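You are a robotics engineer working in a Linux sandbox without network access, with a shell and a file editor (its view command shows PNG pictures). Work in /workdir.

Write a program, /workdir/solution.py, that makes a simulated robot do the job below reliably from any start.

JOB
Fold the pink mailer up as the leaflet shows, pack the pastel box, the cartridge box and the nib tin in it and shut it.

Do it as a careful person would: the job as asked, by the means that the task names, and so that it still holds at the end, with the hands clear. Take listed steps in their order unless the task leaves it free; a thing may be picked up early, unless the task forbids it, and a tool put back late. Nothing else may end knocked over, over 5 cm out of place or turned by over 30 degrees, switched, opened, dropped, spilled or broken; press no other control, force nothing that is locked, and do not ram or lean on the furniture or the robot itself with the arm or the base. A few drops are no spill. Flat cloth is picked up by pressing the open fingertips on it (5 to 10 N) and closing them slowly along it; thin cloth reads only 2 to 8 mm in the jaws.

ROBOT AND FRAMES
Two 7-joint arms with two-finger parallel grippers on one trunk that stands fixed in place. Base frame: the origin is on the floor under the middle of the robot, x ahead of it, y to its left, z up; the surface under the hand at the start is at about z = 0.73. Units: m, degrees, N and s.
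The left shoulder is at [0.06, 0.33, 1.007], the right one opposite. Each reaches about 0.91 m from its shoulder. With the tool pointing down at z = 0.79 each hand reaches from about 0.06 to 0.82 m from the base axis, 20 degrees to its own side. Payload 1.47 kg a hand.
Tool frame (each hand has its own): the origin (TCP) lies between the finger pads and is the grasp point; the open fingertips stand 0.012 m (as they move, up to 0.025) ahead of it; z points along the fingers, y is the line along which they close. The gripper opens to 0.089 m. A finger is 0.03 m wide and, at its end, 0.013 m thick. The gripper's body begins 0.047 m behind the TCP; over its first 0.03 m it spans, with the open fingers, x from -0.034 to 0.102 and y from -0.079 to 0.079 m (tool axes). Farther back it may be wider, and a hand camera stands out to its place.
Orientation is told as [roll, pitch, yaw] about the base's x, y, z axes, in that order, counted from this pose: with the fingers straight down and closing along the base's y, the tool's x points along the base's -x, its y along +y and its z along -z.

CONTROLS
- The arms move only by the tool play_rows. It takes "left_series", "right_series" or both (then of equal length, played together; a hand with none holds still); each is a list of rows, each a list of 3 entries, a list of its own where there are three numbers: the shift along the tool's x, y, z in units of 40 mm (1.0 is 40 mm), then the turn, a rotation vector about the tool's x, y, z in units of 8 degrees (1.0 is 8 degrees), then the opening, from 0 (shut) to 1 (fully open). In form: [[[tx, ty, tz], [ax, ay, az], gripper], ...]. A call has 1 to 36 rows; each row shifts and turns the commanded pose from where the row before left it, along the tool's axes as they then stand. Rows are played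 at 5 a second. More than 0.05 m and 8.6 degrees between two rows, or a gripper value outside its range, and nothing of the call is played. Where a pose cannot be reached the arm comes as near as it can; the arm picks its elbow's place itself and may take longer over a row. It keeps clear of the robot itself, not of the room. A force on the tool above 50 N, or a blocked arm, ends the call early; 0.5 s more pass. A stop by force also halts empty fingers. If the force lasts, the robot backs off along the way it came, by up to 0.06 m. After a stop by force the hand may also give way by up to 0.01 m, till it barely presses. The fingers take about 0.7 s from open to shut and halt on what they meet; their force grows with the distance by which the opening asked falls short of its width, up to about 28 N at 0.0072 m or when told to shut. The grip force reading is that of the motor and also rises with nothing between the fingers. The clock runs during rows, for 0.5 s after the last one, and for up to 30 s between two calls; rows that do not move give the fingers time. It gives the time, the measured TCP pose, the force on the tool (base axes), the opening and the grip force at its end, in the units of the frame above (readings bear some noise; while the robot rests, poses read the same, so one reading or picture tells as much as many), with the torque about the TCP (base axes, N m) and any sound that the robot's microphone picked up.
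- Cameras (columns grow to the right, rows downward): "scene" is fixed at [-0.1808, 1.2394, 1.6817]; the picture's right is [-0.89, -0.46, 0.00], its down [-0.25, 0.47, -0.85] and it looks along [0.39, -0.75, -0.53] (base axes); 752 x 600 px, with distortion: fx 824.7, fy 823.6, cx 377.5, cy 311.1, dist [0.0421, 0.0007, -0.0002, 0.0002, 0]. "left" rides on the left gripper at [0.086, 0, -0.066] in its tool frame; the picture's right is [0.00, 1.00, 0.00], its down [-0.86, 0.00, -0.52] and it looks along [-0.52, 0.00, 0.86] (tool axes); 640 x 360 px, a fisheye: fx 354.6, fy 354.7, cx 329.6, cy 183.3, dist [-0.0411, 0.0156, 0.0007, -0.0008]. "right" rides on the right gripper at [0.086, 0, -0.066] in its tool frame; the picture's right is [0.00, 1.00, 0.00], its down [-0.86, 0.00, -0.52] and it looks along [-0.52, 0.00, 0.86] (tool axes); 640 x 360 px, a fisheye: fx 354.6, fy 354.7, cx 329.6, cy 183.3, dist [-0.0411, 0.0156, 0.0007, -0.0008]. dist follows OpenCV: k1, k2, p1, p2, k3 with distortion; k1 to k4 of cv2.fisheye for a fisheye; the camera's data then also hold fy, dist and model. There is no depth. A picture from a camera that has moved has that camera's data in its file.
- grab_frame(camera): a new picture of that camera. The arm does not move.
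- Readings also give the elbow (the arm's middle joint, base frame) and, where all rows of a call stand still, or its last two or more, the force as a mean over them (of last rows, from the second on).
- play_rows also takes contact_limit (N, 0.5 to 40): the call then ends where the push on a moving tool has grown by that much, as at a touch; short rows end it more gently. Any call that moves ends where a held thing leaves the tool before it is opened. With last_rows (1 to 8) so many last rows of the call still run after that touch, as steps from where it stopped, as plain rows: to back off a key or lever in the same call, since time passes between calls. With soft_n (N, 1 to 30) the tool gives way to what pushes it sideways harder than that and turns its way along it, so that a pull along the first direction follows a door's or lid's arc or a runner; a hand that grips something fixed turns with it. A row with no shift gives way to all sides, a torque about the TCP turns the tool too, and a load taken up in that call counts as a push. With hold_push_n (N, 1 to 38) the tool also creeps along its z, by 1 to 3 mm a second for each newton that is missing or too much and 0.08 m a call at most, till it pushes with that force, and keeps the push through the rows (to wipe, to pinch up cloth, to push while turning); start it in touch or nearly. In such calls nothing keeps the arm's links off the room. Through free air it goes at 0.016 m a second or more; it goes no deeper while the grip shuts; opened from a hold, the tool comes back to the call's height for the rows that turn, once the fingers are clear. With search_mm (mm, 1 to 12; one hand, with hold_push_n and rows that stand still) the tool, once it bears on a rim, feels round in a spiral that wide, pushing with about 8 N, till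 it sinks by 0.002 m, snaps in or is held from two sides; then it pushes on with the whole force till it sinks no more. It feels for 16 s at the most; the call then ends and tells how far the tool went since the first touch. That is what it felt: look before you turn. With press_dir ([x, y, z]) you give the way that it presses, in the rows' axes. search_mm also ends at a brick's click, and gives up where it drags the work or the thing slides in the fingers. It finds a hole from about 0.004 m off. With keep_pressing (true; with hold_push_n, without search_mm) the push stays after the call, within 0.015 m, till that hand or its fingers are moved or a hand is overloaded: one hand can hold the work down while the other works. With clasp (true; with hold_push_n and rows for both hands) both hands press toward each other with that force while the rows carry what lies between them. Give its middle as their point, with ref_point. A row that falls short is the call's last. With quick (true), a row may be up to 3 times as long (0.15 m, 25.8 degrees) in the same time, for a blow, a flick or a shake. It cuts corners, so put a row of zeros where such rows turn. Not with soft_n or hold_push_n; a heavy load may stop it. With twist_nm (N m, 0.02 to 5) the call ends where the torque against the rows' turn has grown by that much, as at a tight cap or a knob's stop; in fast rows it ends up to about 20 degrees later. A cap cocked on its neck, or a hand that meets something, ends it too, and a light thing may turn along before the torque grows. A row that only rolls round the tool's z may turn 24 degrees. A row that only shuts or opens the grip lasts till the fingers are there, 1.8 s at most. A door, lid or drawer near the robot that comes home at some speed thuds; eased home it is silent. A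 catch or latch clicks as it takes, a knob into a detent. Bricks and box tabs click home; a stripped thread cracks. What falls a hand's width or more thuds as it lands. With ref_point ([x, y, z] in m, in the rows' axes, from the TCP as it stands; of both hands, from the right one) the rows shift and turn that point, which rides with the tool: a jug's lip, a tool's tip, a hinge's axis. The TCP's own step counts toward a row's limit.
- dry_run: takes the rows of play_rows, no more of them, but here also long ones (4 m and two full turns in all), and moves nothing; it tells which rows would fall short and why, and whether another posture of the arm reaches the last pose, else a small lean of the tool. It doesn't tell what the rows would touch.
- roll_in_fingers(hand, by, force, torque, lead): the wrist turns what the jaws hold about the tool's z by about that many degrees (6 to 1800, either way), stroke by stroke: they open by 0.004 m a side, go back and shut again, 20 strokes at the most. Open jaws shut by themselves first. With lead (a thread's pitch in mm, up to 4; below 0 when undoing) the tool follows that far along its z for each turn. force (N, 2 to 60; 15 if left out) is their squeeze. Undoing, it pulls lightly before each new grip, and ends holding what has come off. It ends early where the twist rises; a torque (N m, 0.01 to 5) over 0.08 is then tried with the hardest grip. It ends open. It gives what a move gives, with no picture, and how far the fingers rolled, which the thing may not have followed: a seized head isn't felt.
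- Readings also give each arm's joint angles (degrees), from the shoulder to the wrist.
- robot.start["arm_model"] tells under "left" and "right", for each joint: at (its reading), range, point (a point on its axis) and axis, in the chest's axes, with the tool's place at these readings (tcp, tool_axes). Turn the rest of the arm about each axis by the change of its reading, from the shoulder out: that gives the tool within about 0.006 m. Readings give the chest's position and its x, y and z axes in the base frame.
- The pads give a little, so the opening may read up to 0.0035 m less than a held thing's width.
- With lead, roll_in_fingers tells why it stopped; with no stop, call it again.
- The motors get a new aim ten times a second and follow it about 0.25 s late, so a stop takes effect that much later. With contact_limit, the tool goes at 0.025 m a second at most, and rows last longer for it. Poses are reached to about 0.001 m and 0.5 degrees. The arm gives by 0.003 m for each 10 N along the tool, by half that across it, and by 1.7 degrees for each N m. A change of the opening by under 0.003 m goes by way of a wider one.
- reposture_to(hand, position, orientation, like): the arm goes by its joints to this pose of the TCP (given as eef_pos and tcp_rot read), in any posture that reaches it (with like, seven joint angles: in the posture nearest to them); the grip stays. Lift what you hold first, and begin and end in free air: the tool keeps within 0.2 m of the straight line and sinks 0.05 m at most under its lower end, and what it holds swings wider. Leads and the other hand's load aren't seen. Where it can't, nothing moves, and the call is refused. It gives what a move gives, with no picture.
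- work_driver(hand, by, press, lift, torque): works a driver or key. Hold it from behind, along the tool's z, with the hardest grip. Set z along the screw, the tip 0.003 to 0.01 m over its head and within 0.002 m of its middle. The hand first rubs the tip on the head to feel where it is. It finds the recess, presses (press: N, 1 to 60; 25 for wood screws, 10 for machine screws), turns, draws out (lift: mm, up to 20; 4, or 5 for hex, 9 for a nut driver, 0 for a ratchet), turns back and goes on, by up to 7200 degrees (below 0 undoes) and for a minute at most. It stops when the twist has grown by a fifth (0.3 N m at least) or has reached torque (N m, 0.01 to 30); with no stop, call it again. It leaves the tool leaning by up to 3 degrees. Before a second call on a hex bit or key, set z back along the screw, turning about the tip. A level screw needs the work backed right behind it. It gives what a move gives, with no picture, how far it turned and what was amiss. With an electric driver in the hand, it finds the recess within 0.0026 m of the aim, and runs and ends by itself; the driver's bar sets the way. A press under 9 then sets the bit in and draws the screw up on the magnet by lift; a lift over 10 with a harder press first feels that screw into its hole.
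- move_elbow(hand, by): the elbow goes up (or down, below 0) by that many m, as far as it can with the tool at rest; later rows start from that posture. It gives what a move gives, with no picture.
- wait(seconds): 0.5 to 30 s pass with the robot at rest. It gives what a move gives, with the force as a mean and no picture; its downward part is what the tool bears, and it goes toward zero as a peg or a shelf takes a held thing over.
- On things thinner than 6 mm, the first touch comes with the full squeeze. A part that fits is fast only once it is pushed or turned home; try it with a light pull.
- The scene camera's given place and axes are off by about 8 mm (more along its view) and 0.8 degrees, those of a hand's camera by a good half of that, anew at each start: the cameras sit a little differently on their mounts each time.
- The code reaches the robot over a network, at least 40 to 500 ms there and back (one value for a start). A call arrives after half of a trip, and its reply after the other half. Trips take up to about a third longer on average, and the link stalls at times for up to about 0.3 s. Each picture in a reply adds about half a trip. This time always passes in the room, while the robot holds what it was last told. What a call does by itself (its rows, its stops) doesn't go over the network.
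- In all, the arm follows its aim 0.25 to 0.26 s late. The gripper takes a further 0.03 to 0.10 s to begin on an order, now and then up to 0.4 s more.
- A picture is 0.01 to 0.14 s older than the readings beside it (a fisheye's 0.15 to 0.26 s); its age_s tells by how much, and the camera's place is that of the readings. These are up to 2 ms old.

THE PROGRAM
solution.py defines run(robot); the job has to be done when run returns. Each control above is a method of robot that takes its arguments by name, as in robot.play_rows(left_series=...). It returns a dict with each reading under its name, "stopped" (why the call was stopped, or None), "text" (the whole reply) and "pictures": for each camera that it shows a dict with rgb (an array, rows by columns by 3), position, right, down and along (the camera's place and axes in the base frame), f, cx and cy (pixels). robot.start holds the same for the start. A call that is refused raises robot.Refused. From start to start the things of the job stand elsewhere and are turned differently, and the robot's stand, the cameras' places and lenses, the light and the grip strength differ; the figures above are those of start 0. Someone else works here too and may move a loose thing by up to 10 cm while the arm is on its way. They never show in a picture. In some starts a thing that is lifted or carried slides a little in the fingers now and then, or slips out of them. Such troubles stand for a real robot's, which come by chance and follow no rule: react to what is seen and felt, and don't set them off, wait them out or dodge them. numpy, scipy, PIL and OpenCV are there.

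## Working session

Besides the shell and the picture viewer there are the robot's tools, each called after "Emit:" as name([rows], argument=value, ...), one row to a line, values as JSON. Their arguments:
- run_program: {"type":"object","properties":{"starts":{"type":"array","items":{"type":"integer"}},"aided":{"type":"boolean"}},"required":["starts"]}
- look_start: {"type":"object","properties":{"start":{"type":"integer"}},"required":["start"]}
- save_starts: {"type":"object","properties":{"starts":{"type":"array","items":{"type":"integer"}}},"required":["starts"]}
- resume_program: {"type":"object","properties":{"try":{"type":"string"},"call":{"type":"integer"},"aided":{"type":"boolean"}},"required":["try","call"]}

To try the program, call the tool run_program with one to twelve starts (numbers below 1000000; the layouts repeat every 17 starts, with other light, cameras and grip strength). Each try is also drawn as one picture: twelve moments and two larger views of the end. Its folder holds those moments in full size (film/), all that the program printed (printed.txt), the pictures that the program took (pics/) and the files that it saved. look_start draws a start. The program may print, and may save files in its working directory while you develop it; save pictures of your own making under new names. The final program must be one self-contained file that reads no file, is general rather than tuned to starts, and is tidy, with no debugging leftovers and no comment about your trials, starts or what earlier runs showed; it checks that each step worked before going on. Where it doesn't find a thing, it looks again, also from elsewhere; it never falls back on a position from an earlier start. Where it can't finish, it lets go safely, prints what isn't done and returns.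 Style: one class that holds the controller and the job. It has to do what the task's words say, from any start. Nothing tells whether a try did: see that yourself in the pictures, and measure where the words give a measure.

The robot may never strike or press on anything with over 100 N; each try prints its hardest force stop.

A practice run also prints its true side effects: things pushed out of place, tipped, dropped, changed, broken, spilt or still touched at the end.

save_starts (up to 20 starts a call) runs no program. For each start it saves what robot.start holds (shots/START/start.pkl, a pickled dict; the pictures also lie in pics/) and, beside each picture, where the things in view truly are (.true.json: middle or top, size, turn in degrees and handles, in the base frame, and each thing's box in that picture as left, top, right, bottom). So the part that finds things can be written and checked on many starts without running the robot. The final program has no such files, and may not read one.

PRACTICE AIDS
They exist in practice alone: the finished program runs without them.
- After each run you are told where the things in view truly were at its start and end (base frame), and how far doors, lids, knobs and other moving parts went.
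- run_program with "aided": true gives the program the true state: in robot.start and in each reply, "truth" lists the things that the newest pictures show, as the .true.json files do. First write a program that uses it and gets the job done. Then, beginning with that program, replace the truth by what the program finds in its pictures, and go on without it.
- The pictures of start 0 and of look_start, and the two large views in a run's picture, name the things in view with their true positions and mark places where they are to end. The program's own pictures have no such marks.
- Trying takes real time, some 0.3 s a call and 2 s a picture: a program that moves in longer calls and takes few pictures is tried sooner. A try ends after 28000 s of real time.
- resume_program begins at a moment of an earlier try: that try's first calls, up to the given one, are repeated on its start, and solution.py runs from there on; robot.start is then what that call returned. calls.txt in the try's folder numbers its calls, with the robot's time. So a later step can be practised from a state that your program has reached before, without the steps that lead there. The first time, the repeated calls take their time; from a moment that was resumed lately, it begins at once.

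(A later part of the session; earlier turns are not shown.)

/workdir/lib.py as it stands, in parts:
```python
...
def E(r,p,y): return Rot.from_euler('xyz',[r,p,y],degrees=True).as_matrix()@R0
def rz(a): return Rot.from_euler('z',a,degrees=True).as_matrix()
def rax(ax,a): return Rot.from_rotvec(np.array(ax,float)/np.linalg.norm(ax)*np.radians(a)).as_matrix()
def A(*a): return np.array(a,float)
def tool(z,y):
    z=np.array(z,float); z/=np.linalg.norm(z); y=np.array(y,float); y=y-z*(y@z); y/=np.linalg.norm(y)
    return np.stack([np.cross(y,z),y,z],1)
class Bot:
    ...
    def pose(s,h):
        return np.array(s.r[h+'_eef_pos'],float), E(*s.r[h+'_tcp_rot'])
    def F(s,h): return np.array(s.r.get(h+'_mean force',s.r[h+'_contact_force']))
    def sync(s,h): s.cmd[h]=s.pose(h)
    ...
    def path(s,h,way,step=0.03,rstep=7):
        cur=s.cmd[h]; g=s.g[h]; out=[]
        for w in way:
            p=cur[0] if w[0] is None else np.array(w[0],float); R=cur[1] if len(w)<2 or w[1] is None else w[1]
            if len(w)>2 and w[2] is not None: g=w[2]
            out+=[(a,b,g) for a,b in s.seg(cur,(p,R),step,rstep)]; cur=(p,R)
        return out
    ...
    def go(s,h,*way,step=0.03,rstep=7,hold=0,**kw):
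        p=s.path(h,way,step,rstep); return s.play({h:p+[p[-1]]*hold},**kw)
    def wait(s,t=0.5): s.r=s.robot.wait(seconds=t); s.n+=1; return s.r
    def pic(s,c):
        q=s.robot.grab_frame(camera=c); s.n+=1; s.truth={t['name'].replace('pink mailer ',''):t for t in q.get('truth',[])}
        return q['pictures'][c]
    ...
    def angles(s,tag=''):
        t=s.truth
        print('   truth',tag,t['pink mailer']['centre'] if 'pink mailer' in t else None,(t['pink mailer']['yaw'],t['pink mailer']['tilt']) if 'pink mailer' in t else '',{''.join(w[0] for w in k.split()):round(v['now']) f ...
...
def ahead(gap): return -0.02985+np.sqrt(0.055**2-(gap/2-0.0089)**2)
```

View /workdir/v/b.png

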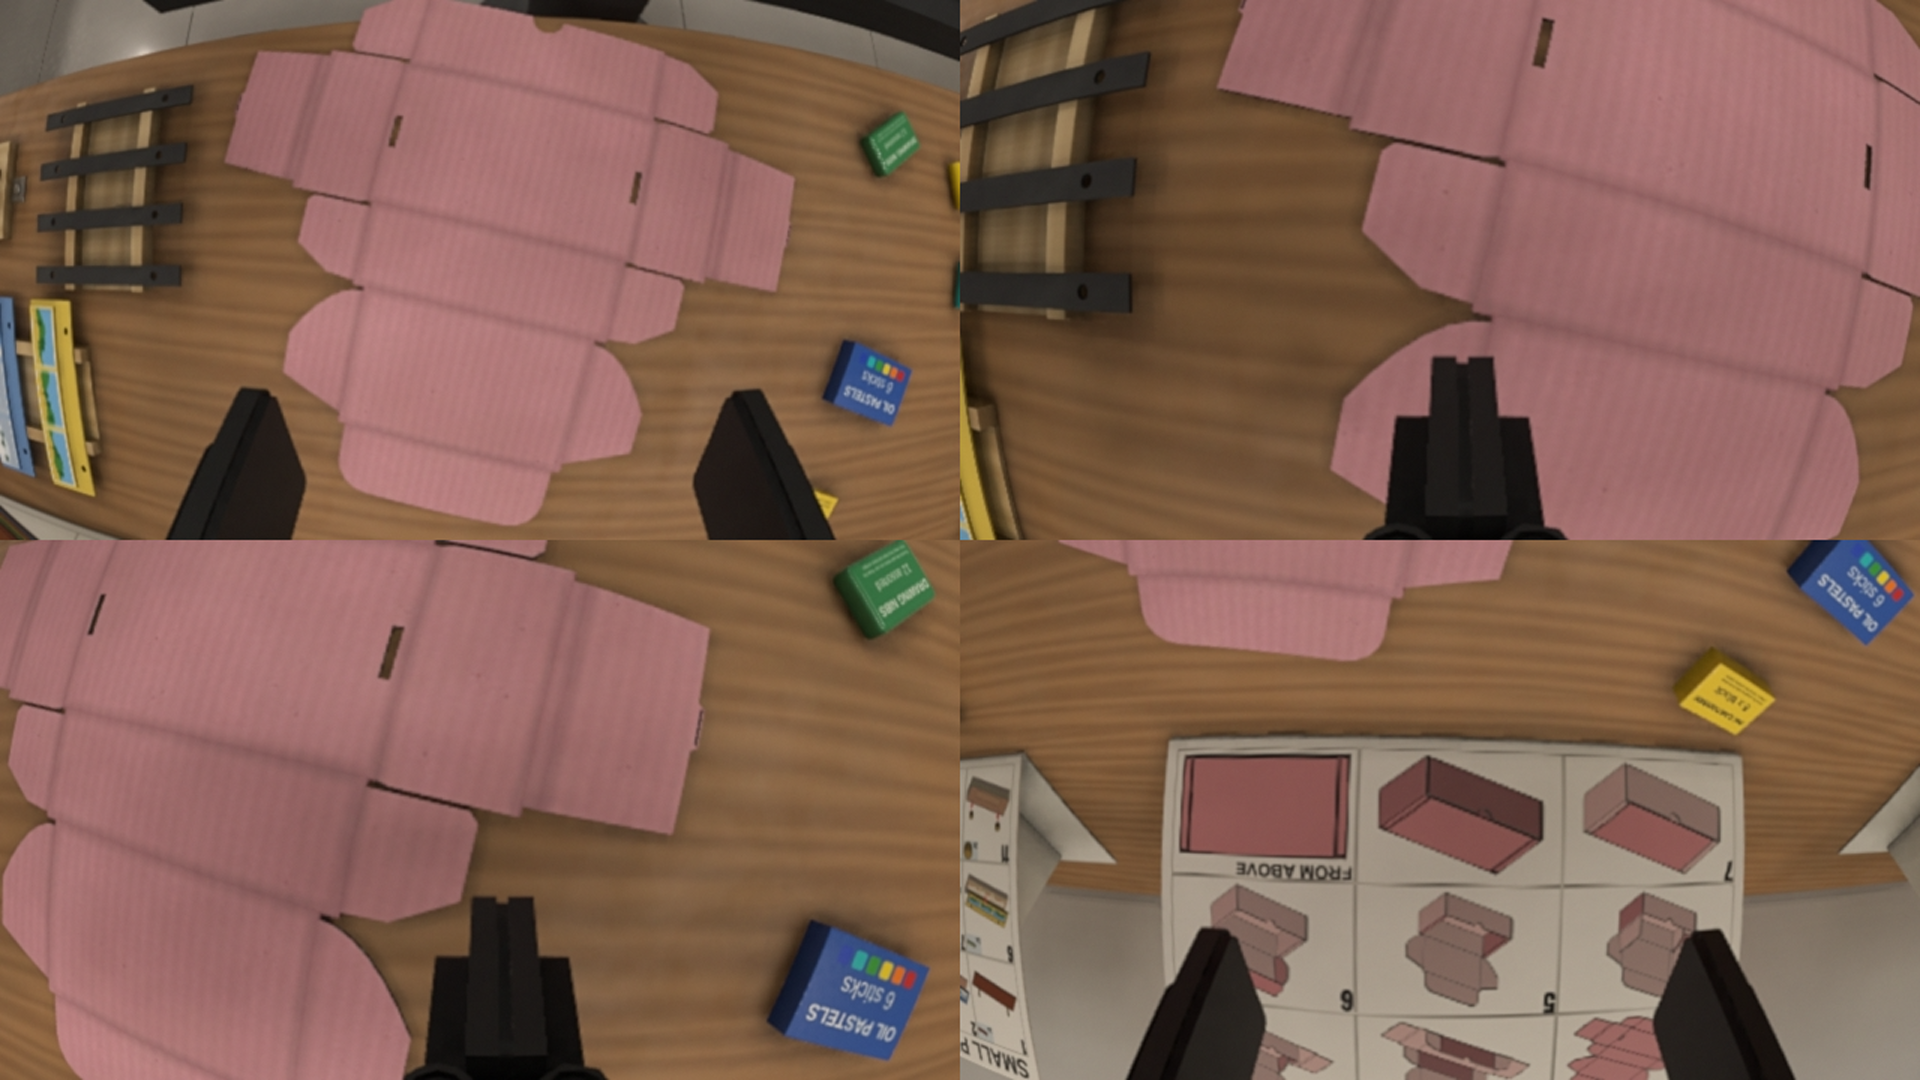

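```bash
cd /workdir; cat > solution.py <<'EOF'
import sys; sys.path.insert(0,'/workdir')
from lib import *
O=A(0.354,-0.115,0.73); RM=rz(-103.7)
def W(x,y,z): return O+RM@A(x,y,z)/1000
def D(*v): return RM@A(*v)
def M(p): return RM.T@(p-O)*1000
def run(robot):
    b=Bot(robot)
    def tcp(tip,R,gap=0): return tip-R[:,2]*ahead(gap)
    G=0.0888
    R=tool([0,0,-1],D(1,0,0))
    print(R[:,0])
    def corner():
        p,R=b.pose('left'); return M(p+R[:,2]*ahead(G)-R[:,1]*G/2)
    def sh(t): print(t,'corner',np.round(corner(),1),'F',np.round(RM.T@b.F('left'),2),'hold',np.round(RM.T@b.F('right'),1))
    def look(): b.pic('left'); b.angles()
    Rr=rax(D(0,1,0),30)@tool([0,0,-1],D(0,1,0))
    Y=0
    def at(x,z,tilt):
        Rt=rax(D(0,-1,0),tilt)@R
        return (W(x,Y,z)-Rt[:,2]*ahead(G)+Rt[:,1]*G/2,Rt,1)
    b.go('right',(tcp(W(40,Y,100),Rr),Rr,0),(tcp(W(40,Y,20),Rr),Rr,0),step=0.02,hold=2)
    b.go('right',(None,),hold=10,hold_push_n=14,keep_pressing=True,press_dir=list(b.cmd['right'][1].T@A(0,0,-1)))
    b.go('left',(W(-230,Y,200),E(0,0,20),1),at(-220,100,4),at(-220,15,4),step=0.02,hold=1)
    b.go('left',at(-220,-6,4),step=0.002,contact_limit=3); sh('table'); b.sync('left'); z0=corner()[2]
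    b.go('left',at(-220,z0+0.5,4),at(-212,z0+0.5,4),step=0.002,hold=2); sh('low')
    b.go('left',(None,),hold=8,hold_push_n=5,press_dir=list(R.T@D(1,0,0))); sh('push'); look()
    x=corner()[0]; x+=2.5
    b.sync('left')
    b.go('left',*[at(x+z*z/230,z,4+z*2.5) for z in np.arange(1,13,1)],hold=2); sh('12'); look()
    b.go('left',at(x+16,12,40),step=0.004,hold=2); sh('under'); look()
EOF
```

```text
(no output)
```

Emit:
resume_program(try="015_start0", call=10, aided=true)

```text
start 0: the program ran to its end; ended at 52 s after 11 calls; force stops 0; side effects: post box is still touched; picture: runs/022_start0/film.png
truly, at the start (base frame, m): pink mailer middle [0.336, -0.126, 0.731], turned -103.0 degrees; pastel box middle [0.499, 0.161, 0.739], turned -111.0 degrees; pink mailer inside top [0.34, -0.126, 0.733], turned -103.0 degrees; cartridge box middle [0.599, 0.105, 0.738], turned -114.0 degrees; nib tin middle [0.302, 0.188, 0.738], turned -58.0 degrees; pink mailer tuck flap middle [0.553, -0.175, 0.731], turned to -0.0 degrees (shut 90.0, open 0.0); pink mailer lid middle [0.484, -0.159, 0.731], turned to -0.0 degrees (shut 90.0, open 0.0); pink mailer right lid wing middle [0.463, -0.254, 0.731], turned to 0.0 degrees (shut 90.0, open 0.0); pink mailer left lid wing middle [0.506, -0.065, 0.731], turned to 0.0 degrees (shut 90.0, open 0.0); pink mailer back wall middle [0.411, -0.143, 0.731], turned to -0.0 degrees (shut 90.0, open 0.0); mailer leaflet middle [0.752, -0.064, 0.863], turned -92.0 degrees; pink mailer right back ear middle [0.386, -0.246, 0.731], turned to 0.0 degrees (shut 90.0, open 0.0); pink mailer left back ear middle [0.433, -0.039, 0.731], turned to 0.0 degrees (shut 90.0, open 0.0); teal art marker cap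 middle [0.42, 0.289, 0.74], turned 82.0 degrees; yellow art marker cap middle [0.328, 0.286, 0.74], turned 102.0 degrees; pink mailer right outer wall middle [0.31, -0.239, 0.731], turned to -0.0 degrees (shut 90.0, open 0.0)
truly, at the end (base frame, m): pink mailer middle [0.353, -0.115, 0.731], turned -104.0 degrees; pastel box middle [0.499, 0.161, 0.739], turned -111.0 degrees; pink mailer inside top [0.357, -0.116, 0.733], turned -104.0 degrees; cartridge box middle [0.599, 0.105, 0.738], turned -114.0 degrees; nib tin middle [0.302, 0.188, 0.738], turned -58.0 degrees; pink mailer left wall top middle [0.388, 0.028, 0.732], turned to -0.0 degrees (shut 90.0, open 0.0); pink mailer left inner wall middle [0.395, 0.057, 0.732], turned to -0.0 degrees (shut 90.0, open 0.0); pink mailer left outer wall middle [0.38, -0.002, 0.732], turned to 0.0 degrees (shut 90.0, open 0.0); pink mailer right outer wall middle [0.326, -0.227, 0.732], turned to 0.1 degrees (shut 90.0, open 0.0); pink mailer right back ear middle [0.401, -0.235, 0.732], turned to 0.0 degrees (shut 90.0, open 0.0); pink mailer back wall middle [0.428, -0.133, 0.731], turned to 0.0 degrees (shut 90.0, open 0.0); pink mailer front wall middle [0.279, -0.097, 0.732], turned to 0.1 degrees (shut 90.0, open 0.0); pink mailer right front ear middle [0.255, -0.2, 0.732], turned to 0.0 degrees (shut 90.0, open 0.0); pink mailer right wall top middle [0.319, -0.257, 0.732], turned to -0.0 degrees (shut 90.0, open 0.0); pink mailer left back ear middle [0.451, -0.029, 0.732], turned to 0.0 degrees (shut 90.0, open 0.0); pink mailer left front ear middle [0.305, 0.006, 0.732], turned to 0.0 degrees (shut 90.0, open 0.0)
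truly, parts that move: pink mailer tuck flap turns from 90 (shut) to 0 (open) degrees: -0 at the start, -0 to -0 on the way, -0 at the end; pink mailer lid turns from 90 (shut) to 0 (open) degrees: -0 at the start, -0 to -0 on the way, 0 at the end; pink mailer right lid wing turns from 90 (shut) to 0 (open) degrees: 0 at the start, 0 to 0.1 on the way, 0.1 at the end; pink mailer left lid wing turns from 90 (shut) to 0 (open) degrees: 0 at the start, 0 to 0 on the way, 0 at the end; pink mailer back wall turns from 90 (shut) to 0 (open) degrees: -0 at the start, -0 to -0 on the way, 0 at the end; pink mailer right back ear turns from 90 (shut) to 0 (open) degrees: 0 at the start, 0 to 0 on the way, 0 at the end; pink mailer left back ear turns from 90 (shut) to 0 (open) degrees: 0 at the start, 0 to 0 on the way, 0 at the end; pink mailer right outer wall turns from 90 (shut) to 0 (open) degrees: -0 at the start, -0 to 0.1 on the way, 0.1 at the end
[ 0.9715 -0.2368  0.    ]
  STOP stopped in row 9 (left hand): the force on the tool changed by as much as was asked; the c
table corner [-220.     0.7    0.8] F [ 0.26 -0.66  1.2 ] hold [ 4.5 -1.5 15.1]
low corner [-211.8   -0.7    0.8] F [ 0.16  0.22 -0.19] hold [ 3.8 -0.6 14.7]
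push corner [-199.5   -0.6    3.2] F [-1.08 -0.11  1.56] hold [ 2.2  0.2 13.8]
   truth  [0.353, -0.115, 0.731] (-104.0, 0) {}
12 corner [-195.4   -1.4   10.8] F [ 0.08 -0.04  0.2 ] hold [ 2.3  0.1 14.4]
   truth  [0.353, -0.115, 0.731] (-104.0, 0) {}
under corner [-179.5   -0.5   12.4] F [0.18 0.11 0.16] hold [ 2.   0.4 14.1]
   truth  [0.353, -0.115, 0.731] (-104.0, 0) {}
```

```bash
cd /workdir; cat runs/022_start0/log.txt; ls runs/022_start0/pics; cat > mont.py <<'EOF'
import sys,glob,cv2,numpy as np
def mont(fs,out='/workdir/v/b.png',cols=2,scale=1.0):
    ims=[cv2.imread(f) for f in fs]
    h=max(i.shape[0] for i in ims); w=max(i.shape[1] for i in ims)
    o=[]
    for f,i in zip(fs,ims):
        c=np.zeros((h,w,3),np.uint8); c[:i.shape[0],:i.shape[1]]=i
        cv2.putText(c,f.split('/')[-1][:-4],(4,16),0,0.55,(0,255,255),1,cv2.LINE_AA); o.append(c)
    while len(o)%cols: o.append(np.zeros((h,w,3),np.uint8))
    m=np.vstack([np.hstack(o[i:i+cols]) for i in range(0,len(o),cols)])
    if scale!=1: m=cv2.resize(m,None,fx=scale,fy=scale,interpolation=cv2.INTER_AREA if scale<1 else cv2.INTER_CUBIC)
    cv2.imwrite(out,m)
if __name__=='__main__':
    run=glob.glob('/workdir/runs/%03d_*'%int(sys.argv[1]))[0]
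    pat=sys.argv[2] if len(sys.argv)>2 else '*'
    fs=sorted(sum([glob.glob(run+'/pics/'+p+'.png') for p in pat.split(',')],[]))
    fs=[f for f in fs if '/000_' not in f or pat!='*']
    mont(fs,cols=int(sys.argv[3]) if len(sys.argv)>3 else 2,scale=float(sys.argv[4]) if len(sys.argv)>4 else 1)
EOF
python3 mont.py 22
```

```text
1 r t=25.8 cmd=[ 341.6 -165.7  771.2] err=[ 1.5 -0.1  5.8] rerr=[-0.  -0.1 -0.1] F=[-0.08  0.13 -0.67] gap=0.0 q=[-84, 46, 74, 163, -79, 14, -13] 
2 r t=28.9 cmd=[ 341.6 -165.7  771.2] err=[  1.9  -0.5 -10.4] rerr=[-0.  -0.2 -0.1] F=[-1.35 -2.43 10.78] gap=0.0 q=[-78, 46, 67, 160, -87, 11, -7] 
3 l t=36.7 cmd=[395.8  56.5 760.2] err=[0.9 1.  0.6] rerr=[ 0.1 -0.1  0. ] F=[1.1 0.3 0.8] gap=0.0887 q=[37, 15, 1, 138, 8, 25, 18] 
4 l t=39.5 cmd=[395.8  56.5 739.2] err=[ 0.7 -0.2  6.7] rerr=[ 0.2 -0.1  0. ] F=[-0.7 -0.1  1.2] gap=0.0887 q=[40, 18, -1, 138, 10, 23, 16] ["stopped in row 9 (left hand): the force on the tool changed by as much as was asked; the commanded pose now lies on the row's line, as far along as the tool got"]
5 l t=41.8 cmd=[393.9  48.8 746.6] err=[-0.7  0.  -0.4] rerr=[-0.1  0.2 -0.1] F=[ 0.18 -0.21 -0.19] gap=0.0887 q=[40, 18, -1, 137, 10, 23, 16] 
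6 l t=44.5 cmd=[393.9  48.8 746.6] err=[ -3.6 -12.1   1.8] rerr=[ 0.1  0.1 -0.1] F=[0.15 1.08 1.56] gap=0.0887 q=[42, 18, -1, 136, 9, 24, 19] 
8 l t=48.6 cmd=[393.4  46.6 776.9] err=[-1.7 -0.3 -1. ] rerr=[-0.4 -0.  -0.2] F=[-0.06 -0.07  0.2 ] gap=0.0887 q=[9, 15, 22, 139, 62, 32, -39] 
10 l t=51.0 cmd=[390.7  35.4 779.9] err=[-1.  -1.2  0.4] rerr=[-0.1 -0.1 -0.1] F=[ 0.06 -0.2   0.16] gap=0.0887 q=[7, 16, 23, 138, 68, 35, -46] 
025_left.json
025_left.png
027_left.json
027_left.png
030_left.json
030_left.png
```

View /workdir/v/b.png

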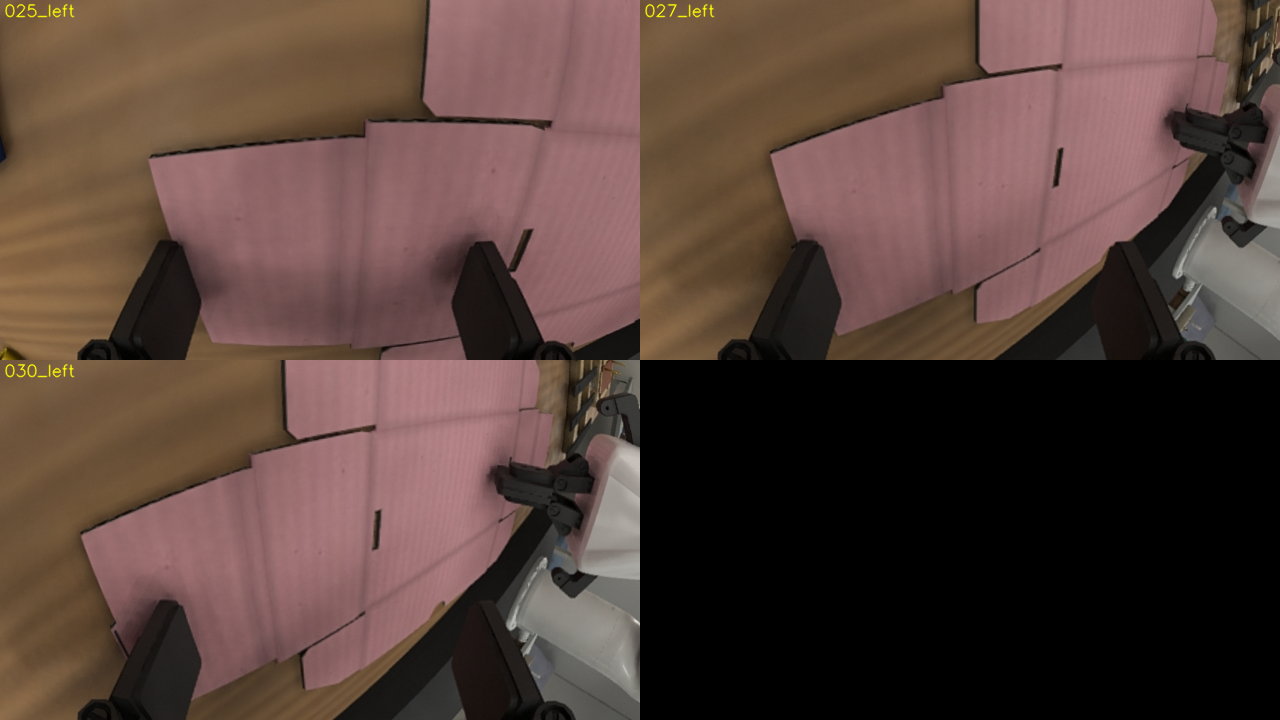

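```bash
cd /workdir; python3 - <<'EOF'
s=open('solution.py').read()
s=s.replace("Y=0\n","Y=28\n")
s=s[:s.index("    b.go('left',at(-220,z0+0.5,4)")]
s+='''    for x in (-212,-208,-206,-204,-202,-200,-198):
        b.go('left',at(x,z0-1,4),step=0.002,hold=3); sh(x)
    look()
    x=-198
    for z in (2,4,6,9,12):
        b.go('left',at(x+z*z/230,z,4+z*2.5),step=0.002,rstep=2,hold=3); sh(z)
    look()
    b.go('left',at(x+16,12,40),step=0.004,hold=2); sh('under'); look()
'''
open('solution.py','w').write(s)
EOF
```

```text
(no output)
```

Emit:
resume_program(try="015_start0", call=10, aided=true)

```text
start 0: the program ran to its end; ended at 67 s after 20 calls; force stops 0; side effects: post box is still touched; post box left inner is still touched; picture: runs/023_start0/film.png
truly, at the start (base frame, m): pink mailer middle [0.336, -0.126, 0.731], turned -103.0 degrees; pastel box middle [0.499, 0.161, 0.739], turned -111.0 degrees; pink mailer inside top [0.34, -0.126, 0.733], turned -103.0 degrees; cartridge box middle [0.599, 0.105, 0.738], turned -114.0 degrees; nib tin middle [0.302, 0.188, 0.738], turned -58.0 degrees; pink mailer tuck flap middle [0.553, -0.175, 0.731], turned to -0.0 degrees (shut 90.0, open 0.0); pink mailer lid middle [0.484, -0.159, 0.731], turned to -0.0 degrees (shut 90.0, open 0.0); pink mailer right lid wing middle [0.463, -0.254, 0.731], turned to 0.0 degrees (shut 90.0, open 0.0); pink mailer left lid wing middle [0.506, -0.065, 0.731], turned to 0.0 degrees (shut 90.0, open 0.0); pink mailer back wall middle [0.411, -0.143, 0.731], turned to -0.0 degrees (shut 90.0, open 0.0); mailer leaflet middle [0.752, -0.064, 0.863], turned -92.0 degrees; pink mailer right back ear middle [0.386, -0.246, 0.731], turned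 to 0.0 degrees (shut 90.0, open 0.0); pink mailer left back ear middle [0.433, -0.039, 0.731], turned to 0.0 degrees (shut 90.0, open 0.0); teal art marker cap middle [0.42, 0.289, 0.74], turned 82.0 degrees; yellow art marker cap middle [0.328, 0.286, 0.74], turned 102.0 degrees; pink mailer right outer wall middle [0.31, -0.239, 0.731], turned to -0.0 degrees (shut 90.0, open 0.0)
truly, at the end (base frame, m): pink mailer middle [0.353, -0.125, 0.731], turned -104.0 degrees; pastel box middle [0.499, 0.161, 0.739], turned -111.0 degrees; pink mailer inside top [0.357, -0.126, 0.733], turned -104.0 degrees; cartridge box middle [0.599, 0.105, 0.738], turned -114.0 degrees; nib tin middle [0.302, 0.188, 0.738], turned -58.0 degrees; pink mailer left inner wall middle [0.394, 0.046, 0.738], turned to 7.0 degrees (shut 90.0, open 0.0); pink mailer left wall top middle [0.388, 0.018, 0.732], turned to 6.3 degrees (shut 90.0, open 0.0); pink mailer back wall middle [0.428, -0.143, 0.732], turned to 0.2 degrees (shut 90.0, open 0.0); pink mailer left outer wall middle [0.38, -0.012, 0.731], turned to -0.0 degrees (shut 90.0, open 0.0); pink mailer right back ear middle [0.401, -0.246, 0.732], turned to 0.5 degrees (shut 90.0, open 0.0); pink mailer right outer wall middle [0.326, -0.238, 0.732], turned to 0.5 degrees (shut 90.0, open 0.0); pink mailer left back ear middle [0.451, -0.039, 0.732], turned to 0.0 degrees (shut 90.0, open 0.0); pink mailer right wall top middle [0.318, -0.268, 0.732], turned to 0.0 degrees (shut 90.0, open 0.0); pink mailer front wall middle [0.279, -0.107, 0.732], turned to 0.1 degrees (shut 90.0, open 0.0); pink mailer right front ear middle [0.255, -0.21, 0.732], turned to 0.5 degrees (shut 90.0, open 0.0); pink mailer lid middle [0.5, -0.16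, 0.732], turned to -0.1 degrees (shut 90.0, open 0.0)
truly, parts that move: pink mailer tuck flap turns from 90 (shut) to 0 (open) degrees: -0 at the start, -0 to -0 on the way, -0 at the end; pink mailer lid turns from 90 (shut) to 0 (open) degrees: -0 at the start, -0.1 to -0 on the way, -0.1 at the end; pink mailer right lid wing turns from 90 (shut) to 0 (open) degrees: 0 at the start, 0 to 0.1 on the way, 0.1 at the end; pink mailer left lid wing turns from 90 (shut) to 0 (open) degrees: 0 at the start, 0 to 0 on the way, 0 at the end; pink mailer back wall turns from 90 (shut) to 0 (open) degrees: -0 at the start, -0 to 0.2 on the way, 0.2 at the end; pink mailer right back ear turns from 90 (shut) to 0 (open) degrees: 0 at the start, 0 to 0.5 on the way, 0.5 at the end; pink mailer left back ear turns from 90 (shut) to 0 (open) degrees: 0 at the start, 0 to 0 on the way, 0 at the end; pink mailer right outer wall turns from 90 (shut) to 0 (open) degrees: -0 at the start, -0 to 0.5 on the way, 0.5 at the end
[ 0.9715 -0.2368  0.    ]
  STOP stopped in row 9 (left hand): the force on the tool changed by as much as was asked; the c
table corner [-220.7   28.7    0.6] F [ 0.17 -0.68  1.2 ] hold [ 2.8 -3.1 12.4]
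-212 corner [-211.7   28.     0.5] F [-0.83  1.25  2.01] hold [ 2.9 -2.7 12.7]
-208 corner [-207.1   26.1    0.5] F [-0.49 -0.31  0.77] hold [ 3.1 -2.7 14.3]
-206 corner [-204.9   26.7    0.5] F [-0.25  0.06 -0.14] hold [ 2.4 -2.7 13. ]
-204 corner [-203.6   27.     0.4] F [-1.14  0.13  1.79] hold [ 2.6 -2.4 12.9]
-202 corner [-203.    26.6    0.4] F [-2.61 -0.77  1.62] hold [ 2.6 -2.5 12.5]
-200 corner [-203.    26.7    0.5] F [-5.51 -0.34  1.97] hold [ 1.5 -2.2 15. ]
-198 corner [-202.8   26.6    0.3] F [-7.72 -0.66  2.45] hold [ 1.8 -2.1 15.3]
   truth  [0.354, -0.115, 0.731] (-104.0, 0) {}
2 corner [-202.2   26.     1.5] F [-7.36  1.02  0.26] hold [ 3.2 -2.3 13.1]
4 corner [-201.8   26.8    3.4] F [-5.7  -0.25  0.16] hold [ 3.7 -2.4 12.7]
6 corner [-201.3   27.5    6.1] F [-6.1   0.67  0.32] hold [ 3.5 -1.5 14.3]
9 corner [-200.6   28.5    9.1] F [-5.97 -0.18  0.36] hold [ 3.  -1.2 14.4]
12 corner [-200.1   28.    13.1] F [-5.31  0.62  0.2 ] hold [ 3.4 -1.6 15. ]
   truth  [0.354, -0.116, 0.731] (-104.0, 0) {'liw': 4, 'low': 2, 'lwt': 4}
under corner [-190.3   28.7   14.1] F [-12.66  -0.97   2.06] hold [ 6.3 -1.4 13.1]
   truth  [0.353, -0.125, 0.731] (-104.0, 0) {'liw': 7, 'lwt': 6, 'rbe': 0, 'rfe': 0, 'row': 0}
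```

```bash
cd /workdir; tail -8 runs/023_start0/calls.txt | cut -c1-200; tail -4 runs/023_start0/log.txt
```

```text
23 54.4 s play_rows
24 56.5 s play_rows
25 58.6 s play_rows
26 61.1 s play_rows
27 63.5 s play_rows
28 63.9 s grab_frame
29 65.9 s play_rows
30 66.3 s grab_frame
15 l t=58.6 cmd=[419.1  33.6 762. ] err=[ 0.5  3.4 -0.1] rerr=[ 0.2 -0.   0.3] F=[2.1  5.77 0.32] gap=0.0886 q=[28, 19, 7, 134, 38, 25, -12] 
16 l t=61.1 cmd=[419.9  37.1 769.7] err=[ 1.1  2.5 -0.1] rerr=[ 0.4 -0.2  0. ] F=[1.24 5.84 0.36] gap=0.0895 q=[22, 18, 11, 134, 49, 29, -26] 
17 l t=63.5 cmd=[420.8  41.  776.9] err=[1.  2.3 0.9] rerr=[0.4 0.1 0.4] F=[1.86 5.01 0.2 ] gap=0.0895 q=[16, 18, 13, 134, 58, 34, -36] 
19 l t=65.9 cmd=[418.1  29.7 779.9] err=[2.7 7.2 1.5] rerr=[ 1.1 -0.2  0.4] F=[ 2.06 12.53  2.06] gap=0.0895 q=[13, 19, 14, 133, 64, 38, -42] 
```

```bash
cd /workdir; python3 - <<'EOF'
s=open('solution.py').read()
s=s[:s.index("    b.go('right',(tcp(W(40")]
s+='''    def arc(a,r,tilt):
        t=np.radians(a); return at(-88-r*np.cos(t),r*np.sin(t),tilt)
    b.go('left',arc(12,109,36),arc(20,106,40),step=0.004,rstep=2,hold=2); sh(20); look()
    b.go('left',arc(30,102,40),step=0.004,rstep=2,hold=2); sh(30); look()
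    b.go('left',arc(40,96,35),step=0.004,rstep=2,hold=2); sh(40); look()
    b.go('left',arc(50,90,25),step=0.004,rstep=2,hold=2); sh(50); look()
    b.go('left',arc(30,100,40),arc(10,108,40),step=0.006,rstep=3,hold=2); sh('back'); look()
    b.go('left',arc(30,100,40),arc(50,90,25),arc(70,80,5),step=0.006,rstep=3,hold=2); sh(70); look()
    b.go('left',arc(90,70,-15),step=0.006,rstep=3,hold=2); sh(90); look()
    b.go('left',arc(70,80,5),arc(50,90,25),arc(30,100,40),step=0.006,rstep=3,hold=2); sh('back'); look()
    b.wait(10); look()
'''
open('solution.py','w').write(s)
EOF
```

```text
(no output)
```

Emit:
resume_program(try="023_start0", call=28, aided=true)

```text
start 0: the program ran to its end; ended at 106 s after 18 calls; force stops 0; side effects: post box is still touched; picture: runs/024_start0/film.png
truly, at the start (base frame, m): pink mailer middle [0.336, -0.126, 0.731], turned -103.0 degrees; pastel box middle [0.499, 0.161, 0.739], turned -111.0 degrees; pink mailer inside top [0.34, -0.126, 0.733], turned -103.0 degrees; cartridge box middle [0.599, 0.105, 0.738], turned -114.0 degrees; nib tin middle [0.302, 0.188, 0.738], turned -58.0 degrees; pink mailer tuck flap middle [0.553, -0.175, 0.731], turned to -0.0 degrees (shut 90.0, open 0.0); pink mailer lid middle [0.484, -0.159, 0.731], turned to -0.0 degrees (shut 90.0, open 0.0); pink mailer right lid wing middle [0.463, -0.254, 0.731], turned to 0.0 degrees (shut 90.0, open 0.0); pink mailer left lid wing middle [0.506, -0.065, 0.731], turned to 0.0 degrees (shut 90.0, open 0.0); pink mailer back wall middle [0.411, -0.143, 0.731], turned to -0.0 degrees (shut 90.0, open 0.0); mailer leaflet middle [0.752, -0.064, 0.863], turned -92.0 degrees; pink mailer right back ear middle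 [0.386, -0.246, 0.731], turned to 0.0 degrees (shut 90.0, open 0.0); pink mailer left back ear middle [0.433, -0.039, 0.731], turned to 0.0 degrees (shut 90.0, open 0.0); teal art marker cap middle [0.42, 0.289, 0.74], turned 82.0 degrees; yellow art marker cap middle [0.328, 0.286, 0.74], turned 102.0 degrees; pink mailer right outer wall middle [0.31, -0.239, 0.731], turned to -0.0 degrees (shut 90.0, open 0.0)
truly, at the end (base frame, m): pink mailer middle [0.355, -0.116, 0.731], turned -104.0 degrees; pastel box middle [0.499, 0.161, 0.739], turned -111.0 degrees; pink mailer inside top [0.359, -0.117, 0.733], turned -104.0 degrees; cartridge box middle [0.599, 0.105, 0.738], turned -114.0 degrees; nib tin middle [0.302, 0.188, 0.738], turned -58.0 degrees; pink mailer back wall middle [0.43, -0.135, 0.731], turned to 0.0 degrees (shut 90.0, open 0.0); pink mailer right back ear middle [0.403, -0.237, 0.732], turned to 0.1 degrees (shut 90.0, open 0.0); pink mailer right outer wall middle [0.328, -0.229, 0.732], turned to 0.1 degrees (shut 90.0, open 0.0); pink mailer left inner wall middle [0.397, 0.054, 0.739], turned to 13.9 degrees (shut 90.0, open 0.0); pink mailer left wall top middle [0.39, 0.026, 0.732], turned to 1.9 degrees (shut 90.0, open 0.0); pink mailer left outer wall middle [0.383, -0.004, 0.732], turned to 0.1 degrees (shut 90.0, open 0.0); pink mailer right wall top middle [0.32, -0.259, 0.732], turned to -0.0 degrees (shut 90.0, open 0.0); pink mailer left back ear middle [0.453, -0.031, 0.732], turned to 0.0 degrees (shut 90.0, open 0.0); pink mailer front wall middle [0.281, -0.098, 0.732], turned to 0.1 degrees (shut 90.0, open 0.0); pink mailer right front ear middle [0.257, -0.202, 0.732], turned to 0.0 degrees (shut 90.0, open 0.0);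 pink mailer right lid wing middle [0.479, -0.246, 0.732], turned to 0.1 degrees (shut 90.0, open 0.0)
truly, parts that move: pink mailer tuck flap turns from 90 (shut) to 0 (open) degrees: -0 at the start, -0 to -0 on the way, -0 at the end; pink mailer lid turns from 90 (shut) to 0 (open) degrees: -0 at the start, -0 to -0 on the way, -0 at the end; pink mailer right lid wing turns from 90 (shut) to 0 (open) degrees: 0 at the start, 0 to 0.1 on the way, 0.1 at the end; pink mailer left lid wing turns from 90 (shut) to 0 (open) degrees: 0 at the start, 0 to 0 on the way, 0 at the end; pink mailer back wall turns from 90 (shut) to 0 (open) degrees: -0 at the start, -0 to 0.1 on the way, 0 at the end; pink mailer right back ear turns from 90 (shut) to 0 (open) degrees: 0 at the start, 0 to 0.1 on the way, 0.1 at the end; pink mailer left back ear turns from 90 (shut) to 0 (open) degrees: 0 at the start, 0 to 0 on the way, 0 at the end; pink mailer right outer wall turns from 90 (shut) to 0 (open) degrees: -0 at the start, -0 to 0.1 on the way, 0.1 at the end
[ 0.9715 -0.2368  0.    ]
20 corner [-187.8   28.1   37.8] F [-5.31  0.63  2.34] hold [ 3.  -1.6 14.3]
   truth  [0.354, -0.116, 0.731] (-104.0, 0) {'liw': 25, 'lwt': 15}
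30 corner [-174.6   27.9   50.7] F [-2.62 -0.49  1.66] hold [ 3.  -1.6 15.5]
   truth  [0.354, -0.116, 0.731] (-104.0, 0) {'liw': 42, 'low': 1, 'lwt': 16}
40 corner [-159.1   27.2   61.5] F [0.17 0.03 0.01] hold [ 2.8 -1.  13.8]
   truth  [0.354, -0.116, 0.731] (-104.0, 0) {'liw': 17, 'lwt': 2}
50 corner [-142.8   26.9   69.6] F [-0.05  0.19 -0.05] hold [ 2.6 -0.9 13.8]
   truth  [0.354, -0.116, 0.731] (-104.0, 0) {'liw': 17, 'lwt': 2}
back corner [-192.2   27.2   19.8] F [ 0.23 -0.08  0.24] hold [ 2.9 -1.3 13.8]
   truth  [0.354, -0.116, 0.731] (-104.0, 0) {'liw': 11}
70 corner [-113.5   26.9   76.8] F [-3.76  0.21  1.63] hold [ 4.4 -1.9 14.7]
   truth  [0.354, -0.116, 0.731] (-104.0, 0) {'lwt': 2}
90 corner [-99.9  33.9  71.3] F [-27.78  -3.26  13.99] hold [22.  -2.9 12.8]
   truth  [0.355, -0.117, 0.731] (-104.0, 0) {'lwt': 2}
back corner [-170.6   26.8   50.2] F [0.12 0.02 0.16] hold [ 0.2 -0.6 15. ]
   truth  [0.355, -0.116, 0.731] (-104.0, 0) {'liw': 14, 'lwt': 2}
   truth  [0.355, -0.116, 0.731] (-104.0, 0) {'liw': 14, 'lwt': 2}
```

```bash
cd /workdir; cat > solution.py <<'EOF'
import sys; sys.path.insert(0,'/workdir')
from lib import *
O=A(0.354,-0.115,0.73); RM=rz(-103.7)
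def W(x,y,z): return O+RM@A(x,y,z)/1000
def D(*v): return RM@A(*v)
def M(p): return RM.T@(p-O)*1000
def run(robot):
    b=Bot(robot)
    def tcp(tip,R,gap=0): return tip-R[:,2]*ahead(gap)
    R=tool([0,0,-1],D(0,-1,0))
    def corner():
        p,R=b.pose('left'); return M(p+R[:,2]*0.0244-R[:,0]*0.015)
    def sh(t):
        c=corner(); F=-RM.T@b.F('left'); u=-77.3-c[0]; w=c[2]-1.3
        print(t,'corner',np.round(c,1),'F',np.round(F,2),'r %.1f a %.1f M %.0f'%(np.hypot(u,w),np.degrees(np.arctan2(w,u)),F[0]*w+F[2]*u),'hold',np.round(RM.T@b.F('right'),1))
    def look(): b.pic('right'); b.angles()
    Rr=rax(D(0,1,0),30)@tool([0,0,-1],D(0,1,0))
    Y=162
    def at(x,z,tilt):
        Rt=rax(D(0,-1,0),tilt)@R
        return (W(x,Y,z)-Rt[:,2]*0.0244+Rt[:,0]*0.015,Rt,0)
    def arc(a,r,tilt=2.5):
        t=np.radians(a); return at(-77.3-r*np.cos(t),1.3+r*np.sin(t),tilt)
    b.go('right',(tcp(W(50,Y,100),Rr),Rr,0),(tcp(W(50,Y,20),Rr),Rr,0),step=0.02,hold=2)
    b.go('right',(None,),hold=10,hold_push_n=20,keep_pressing=True,press_dir=list(b.cmd['right'][1].T@A(0,0,-1)))
    b.go('left',(W(-200,Y-50,200),E(0,0,120),0),at(-135,100,2.5),at(-135,15,2.5),step=0.02,hold=1)
    b.go('left',at(-135,-6,2.5),step=0.002,contact_limit=3); sh('table'); b.sync('left'); z0=corner()[2]
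    b.go('left',at(-126,z0-0.7,2.5),at(-117,z0-0.7,2.5),step=0.002,hold=2); sh('push')
    b.go('left',*[arc(a,40) for a in range(0,26,5)],hold=2); sh(25)
    b.go('left',*[arc(a,40) for a in range(30,56,5)],hold=2); sh(55); look()
    b.go('left',arc(55,55),at(-135,25,2.5),hold=1); look()
EOF
```

```text
(no output)
```

Emit:
resume_program(try="015_start0", call=10, aided=true)

```text
start 0: the program ran to its end; ended at 49 s after 10 calls; force stops 0; side effects: post box lid is still touched; picture: runs/025_start0/film.png
truly, at the start (base frame, m): pink mailer middle [0.336, -0.126, 0.731], turned -103.0 degrees; pastel box middle [0.499, 0.161, 0.739], turned -111.0 degrees; pink mailer inside top [0.34, -0.126, 0.733], turned -103.0 degrees; cartridge box middle [0.599, 0.105, 0.738], turned -114.0 degrees; nib tin middle [0.302, 0.188, 0.738], turned -58.0 degrees; pink mailer tuck flap middle [0.553, -0.175, 0.731], turned to -0.0 degrees (shut 90.0, open 0.0); pink mailer lid middle [0.484, -0.159, 0.731], turned to -0.0 degrees (shut 90.0, open 0.0); pink mailer right lid wing middle [0.463, -0.254, 0.731], turned to 0.0 degrees (shut 90.0, open 0.0); pink mailer left lid wing middle [0.506, -0.065, 0.731], turned to 0.0 degrees (shut 90.0, open 0.0); pink mailer back wall middle [0.411, -0.143, 0.731], turned to -0.0 degrees (shut 90.0, open 0.0); mailer leaflet middle [0.752, -0.064, 0.863], turned -92.0 degrees; pink mailer right back ear middle [0.386, -0.246, 0.731], turned to 0.0 degrees (shut 90.0, open 0.0); pink mailer left back ear middle [0.433, -0.039, 0.731], turned to 0.0 degrees (shut 90.0, open 0.0); teal art marker cap middle [0.42, 0.289, 0.74], turned 82.0 degrees; yellow art marker cap middle [0.328, 0.286, 0.74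], turned 102.0 degrees; pink mailer right outer wall middle [0.31, -0.239, 0.731], turned to -0.0 degrees (shut 90.0, open 0.0)
truly, at the end (base frame, m): pink mailer middle [0.353, -0.115, 0.732], turned -103.0 degrees; pastel box middle [0.499, 0.161, 0.739], turned -111.0 degrees; pink mailer inside top [0.357, -0.116, 0.733], turned -103.0 degrees; cartridge box middle [0.599, 0.105, 0.738], turned -114.0 degrees; nib tin middle [0.302, 0.188, 0.738], turned -58.0 degrees; pink mailer right lid wing middle [0.478, -0.245, 0.731], turned to 0.2 degrees (shut 90.0, open 0.0); pink mailer left lid wing middle [0.523, -0.056, 0.732], turned to -0.0 degrees (shut 90.0, open 0.0); pink mailer lid middle [0.501, -0.15, 0.731], turned to 0.0 degrees (shut 90.0, open 0.0); pink mailer tuck flap middle [0.57, -0.167, 0.732], turned to 0.3 degrees (shut 90.0, open 0.0); pink mailer left back ear middle [0.451, -0.029, 0.732], turned to 0.0 degrees (shut 90.0, open 0.0); pink mailer right back ear middle [0.402, -0.236, 0.732], turned to 0.2 degrees (shut 90.0, open 0.0); pink mailer back wall middle [0.428, -0.133, 0.732], turned to -0.0 degrees (shut 90.0, open 0.0); pink mailer left outer wall middle [0.38, -0.002, 0.732], turned to 0.1 degrees (shut 90.0, open 0.0); pink mailer left wall top middle [0.388, 0.028, 0.732], turned to -0.0 degrees (shut 90.0, open 0.0); pink mailer right outer wall middle [0.326, -0.228, 0.732], turned to 0.1 degrees (shut 90.0, open 0.0); pink mailer left inner wall middle [0.395, 0.057, 0.732], turned to -0.0 degrees (shut 90.0, open 0.0)
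truly, parts that move: pink mailer tuck flap turns from 90 (shut) to 0 (open) degrees: -0 at the start, -0 to 0.3 on the way, 0.3 at the end; pink mailer lid turns from 90 (shut) to 0 (open) degrees: -0 at the start, -0 to -0 on the way, 0 at the end; pink mailer right lid wing turns from 90 (shut) to 0 (open) degrees: 0 at the start, 0 to 0.2 on the way, 0.2 at the end; pink mailer left lid wing turns from 90 (shut) to 0 (open) degrees: 0 at the start, -0.1 to 0 on the way, -0 at the end; pink mailer back wall turns from 90 (shut) to 0 (open) degrees: -0 at the start, -0 to -0 on the way, -0 at the end; pink mailer right back ear turns from 90 (shut) to 0 (open) degrees: 0 at the start, 0 to 0.2 on the way, 0.2 at the end; pink mailer left back ear turns from 90 (shut) to 0 (open) degrees: 0 at the start, 0 to 0 on the way, 0 at the end; pink mailer right outer wall turns from 90 (shut) to 0 (open) degrees: -0 at the start, -0 to 0.1 on the way, 0.1 at the end
  STOP stopped in row 10 (left hand): the force on the tool changed by as much as was asked; the 
table corner [-134.7  161.7    2.4] F [ 0.09 -0.8   0.6 ] r 57.4 a 1.1 M 35 hold [ 3.3 -4.2 18.2]
push corner [-117.8  162.     2.7] F [ 1.94 -0.3  -3.65] r 40.6 a 2.0 M -145 hold [ 3.6 -4.7 20.8]
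25 corner [-114.2  161.2   18. ] F [ 0.16 -0.08  0.02] r 40.5 a 24.4 M 3 hold [ 3.6 -4.5 21.1]
55 corner [-103.7  161.    32.7] F [ 5.1  -0.52  2.76] r 41.0 a 50.0 M 233 hold [ 5.9 -5.2 20.7]
   truth  [0.353, -0.115, 0.732] (-104.0, 0) {}
   truth  [0.353, -0.115, 0.732] (-103.0, 0) {}
```

```bash
cd /workdir; sed -i 's/R=tool(\[0,0,-1\],D(0,-1,0))/R=tool([0,0,-1],D(0,1,0))/; s/(W(-200,Y-50,200),E(0,0,120),0)/(W(-200,Y-50,200),E(0,0,120),0),(W(-170,Y-30,150),E(0,0,220),0)/' solution.py
```

```text
(no output)
```

Emit:
resume_program(try="015_start0", call=10, aided=true)

```text
start 0: the program ran to its end; ended at 53 s after 11 calls; force stops 0; side effects: post box lid is still touched; picture: runs/026_start0/film.png
truly, at the start (base frame, m): pink mailer middle [0.336, -0.126, 0.731], turned -103.0 degrees; pastel box middle [0.499, 0.161, 0.739], turned -111.0 degrees; pink mailer inside top [0.34, -0.126, 0.733], turned -103.0 degrees; cartridge box middle [0.599, 0.105, 0.738], turned -114.0 degrees; nib tin middle [0.302, 0.188, 0.738], turned -58.0 degrees; pink mailer tuck flap middle [0.553, -0.175, 0.731], turned to -0.0 degrees (shut 90.0, open 0.0); pink mailer lid middle [0.484, -0.159, 0.731], turned to -0.0 degrees (shut 90.0, open 0.0); pink mailer right lid wing middle [0.463, -0.254, 0.731], turned to 0.0 degrees (shut 90.0, open 0.0); pink mailer left lid wing middle [0.506, -0.065, 0.731], turned to 0.0 degrees (shut 90.0, open 0.0); pink mailer back wall middle [0.411, -0.143, 0.731], turned to -0.0 degrees (shut 90.0, open 0.0); mailer leaflet middle [0.752, -0.064, 0.863], turned -92.0 degrees; pink mailer right back ear middle [0.386, -0.246, 0.731], turned to 0.0 degrees (shut 90.0, open 0.0); pink mailer left back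 ear middle [0.433, -0.039, 0.731], turned to 0.0 degrees (shut 90.0, open 0.0); teal art marker cap middle [0.42, 0.289, 0.74], turned 82.0 degrees; yellow art marker cap middle [0.328, 0.286, 0.74], turned 102.0 degrees; pink mailer right outer wall middle [0.31, -0.239, 0.731], turned to -0.0 degrees (shut 90.0, open 0.0)
truly, at the end (base frame, m): pink mailer middle [0.354, -0.115, 0.732], turned -104.0 degrees; pastel box middle [0.499, 0.161, 0.739], turned -111.0 degrees; pink mailer inside top [0.358, -0.116, 0.733], turned -104.0 degrees; cartridge box middle [0.599, 0.105, 0.738], turned -114.0 degrees; nib tin middle [0.302, 0.188, 0.738], turned -58.0 degrees; pink mailer right lid wing middle [0.478, -0.245, 0.731], turned to 0.2 degrees (shut 90.0, open 0.0); pink mailer lid middle [0.501, -0.151, 0.731], turned to 0.0 degrees (shut 90.0, open 0.0); pink mailer left lid wing middle [0.524, -0.058, 0.739], turned to 23.6 degrees (shut 90.0, open 0.0); pink mailer tuck flap middle [0.57, -0.168, 0.732], turned to 0.2 degrees (shut 90.0, open 0.0); pink mailer right back ear middle [0.402, -0.236, 0.732], turned to 0.2 degrees (shut 90.0, open 0.0); pink mailer left back ear middle [0.452, -0.03, 0.732], turned to 0.0 degrees (shut 90.0, open 0.0); pink mailer back wall middle [0.428, -0.133, 0.732], turned to -0.0 degrees (shut 90.0, open 0.0); pink mailer left wall top middle [0.389, 0.028, 0.732], turned to -0.0 degrees (shut 90.0, open 0.0); pink mailer left inner wall middle [0.396, 0.057, 0.732], turned to -0.0 degrees (shut 90.0, open 0.0); pink mailer left outer wall middle [0.382, -0.002, 0.732], turned to 0.1 degrees (shut 90.0, open 0.0); pink mailer right outer wall middle [0.326, -0.228, 0.732], turned to 0.1 degrees (shut 90.0, open 0.0)
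truly, parts that move: pink mailer tuck flap turns from 90 (shut) to 0 (open) degrees: -0 at the start, -0 to 0.2 on the way, 0.2 at the end; pink mailer lid turns from 90 (shut) to 0 (open) degrees: -0 at the start, -0 to -0 on the way, 0 at the end; pink mailer right lid wing turns from 90 (shut) to 0 (open) degrees: 0 at the start, 0 to 0.2 on the way, 0.2 at the end; pink mailer left lid wing turns from 90 (shut) to 0 (open) degrees: 0 at the start, -0.1 to 51.8 on the way, 23.6 at the end; pink mailer back wall turns from 90 (shut) to 0 (open) degrees: -0 at the start, -0 to -0 on the way, -0 at the end; pink mailer right back ear turns from 90 (shut) to 0 (open) degrees: 0 at the start, 0 to 0.2 on the way, 0.2 at the end; pink mailer left back ear turns from 90 (shut) to 0 (open) degrees: 0 at the start, 0 to 0 on the way, 0 at the end; pink mailer right outer wall turns from 90 (shut) to 0 (open) degrees: -0 at the start, -0 to 0.1 on the way, 0.1 at the end
  STOP stopped in row 10 (left hand): the force on the tool changed by as much as was asked; the 
table corner [-135.2  160.3    1.2] F [ 0.24 -0.15 -0.6 ] r 57.9 a -0.1 M -35 hold [ 3.5 -5.  19. ]
push corner [-122.8  163.4    1. ] F [ 8.58  2.25 -3.96] r 45.5 a -0.4 M -182 hold [ 3.1 -5.3 18.4]
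25 corner [-119.2  163.7   19. ] F [ 7.7   0.72 -0.74] r 45.5 a 22.9 M 105 hold [ 2.3 -4.7 18.4]
55 corner [-105.2  164.2   37.1] F [ 7.42  3.76 -7.13] r 45.4 a 52.1 M 67 hold [ 3.  -4.8 20.9]
   truth  [0.354, -0.115, 0.732] (-104.0, 0) {'llw': 52}
   truth  [0.354, -0.115, 0.732] (-104.0, 0) {'llw': 24}
```

```bash
cd /workdir; tail -2 runs/026_start0/calls.txt; python3 - <<'EOF'
s=open('solution.py').read()
s=s[:s.index("    b.go('right',(tcp(W(50")]
s+='''    def pt(a):
        t=np.radians(a)
        if a<90: return at(-77.3-46.2*np.cos(t)-1.3*np.sin(t),max(3,46.2*np.sin(t)-12),0)
        return at(-77.3-34*np.cos(t)-1.3*np.sin(t),1.3+34*np.sin(t)-1.3*np.cos(t),0)
    b.go('left',at(-135,5,0),pt(20),step=0.005)
    last=20
    for top in (70,90,110,130,150):
        b.go('left',*[pt(a) for a in range(last,top+1,5)],hold=3); sh(top); look()
        last=top-45
        b.go('left',*[pt(a) for a in range(top,last-1,-5)],hold=2); sh('back'); look()
    b.wait(20); look()
'''
open('solution.py','w').write(s)
EOF
```

```text
20 52.2 s play_rows
21 52.6 s grab_frame
```

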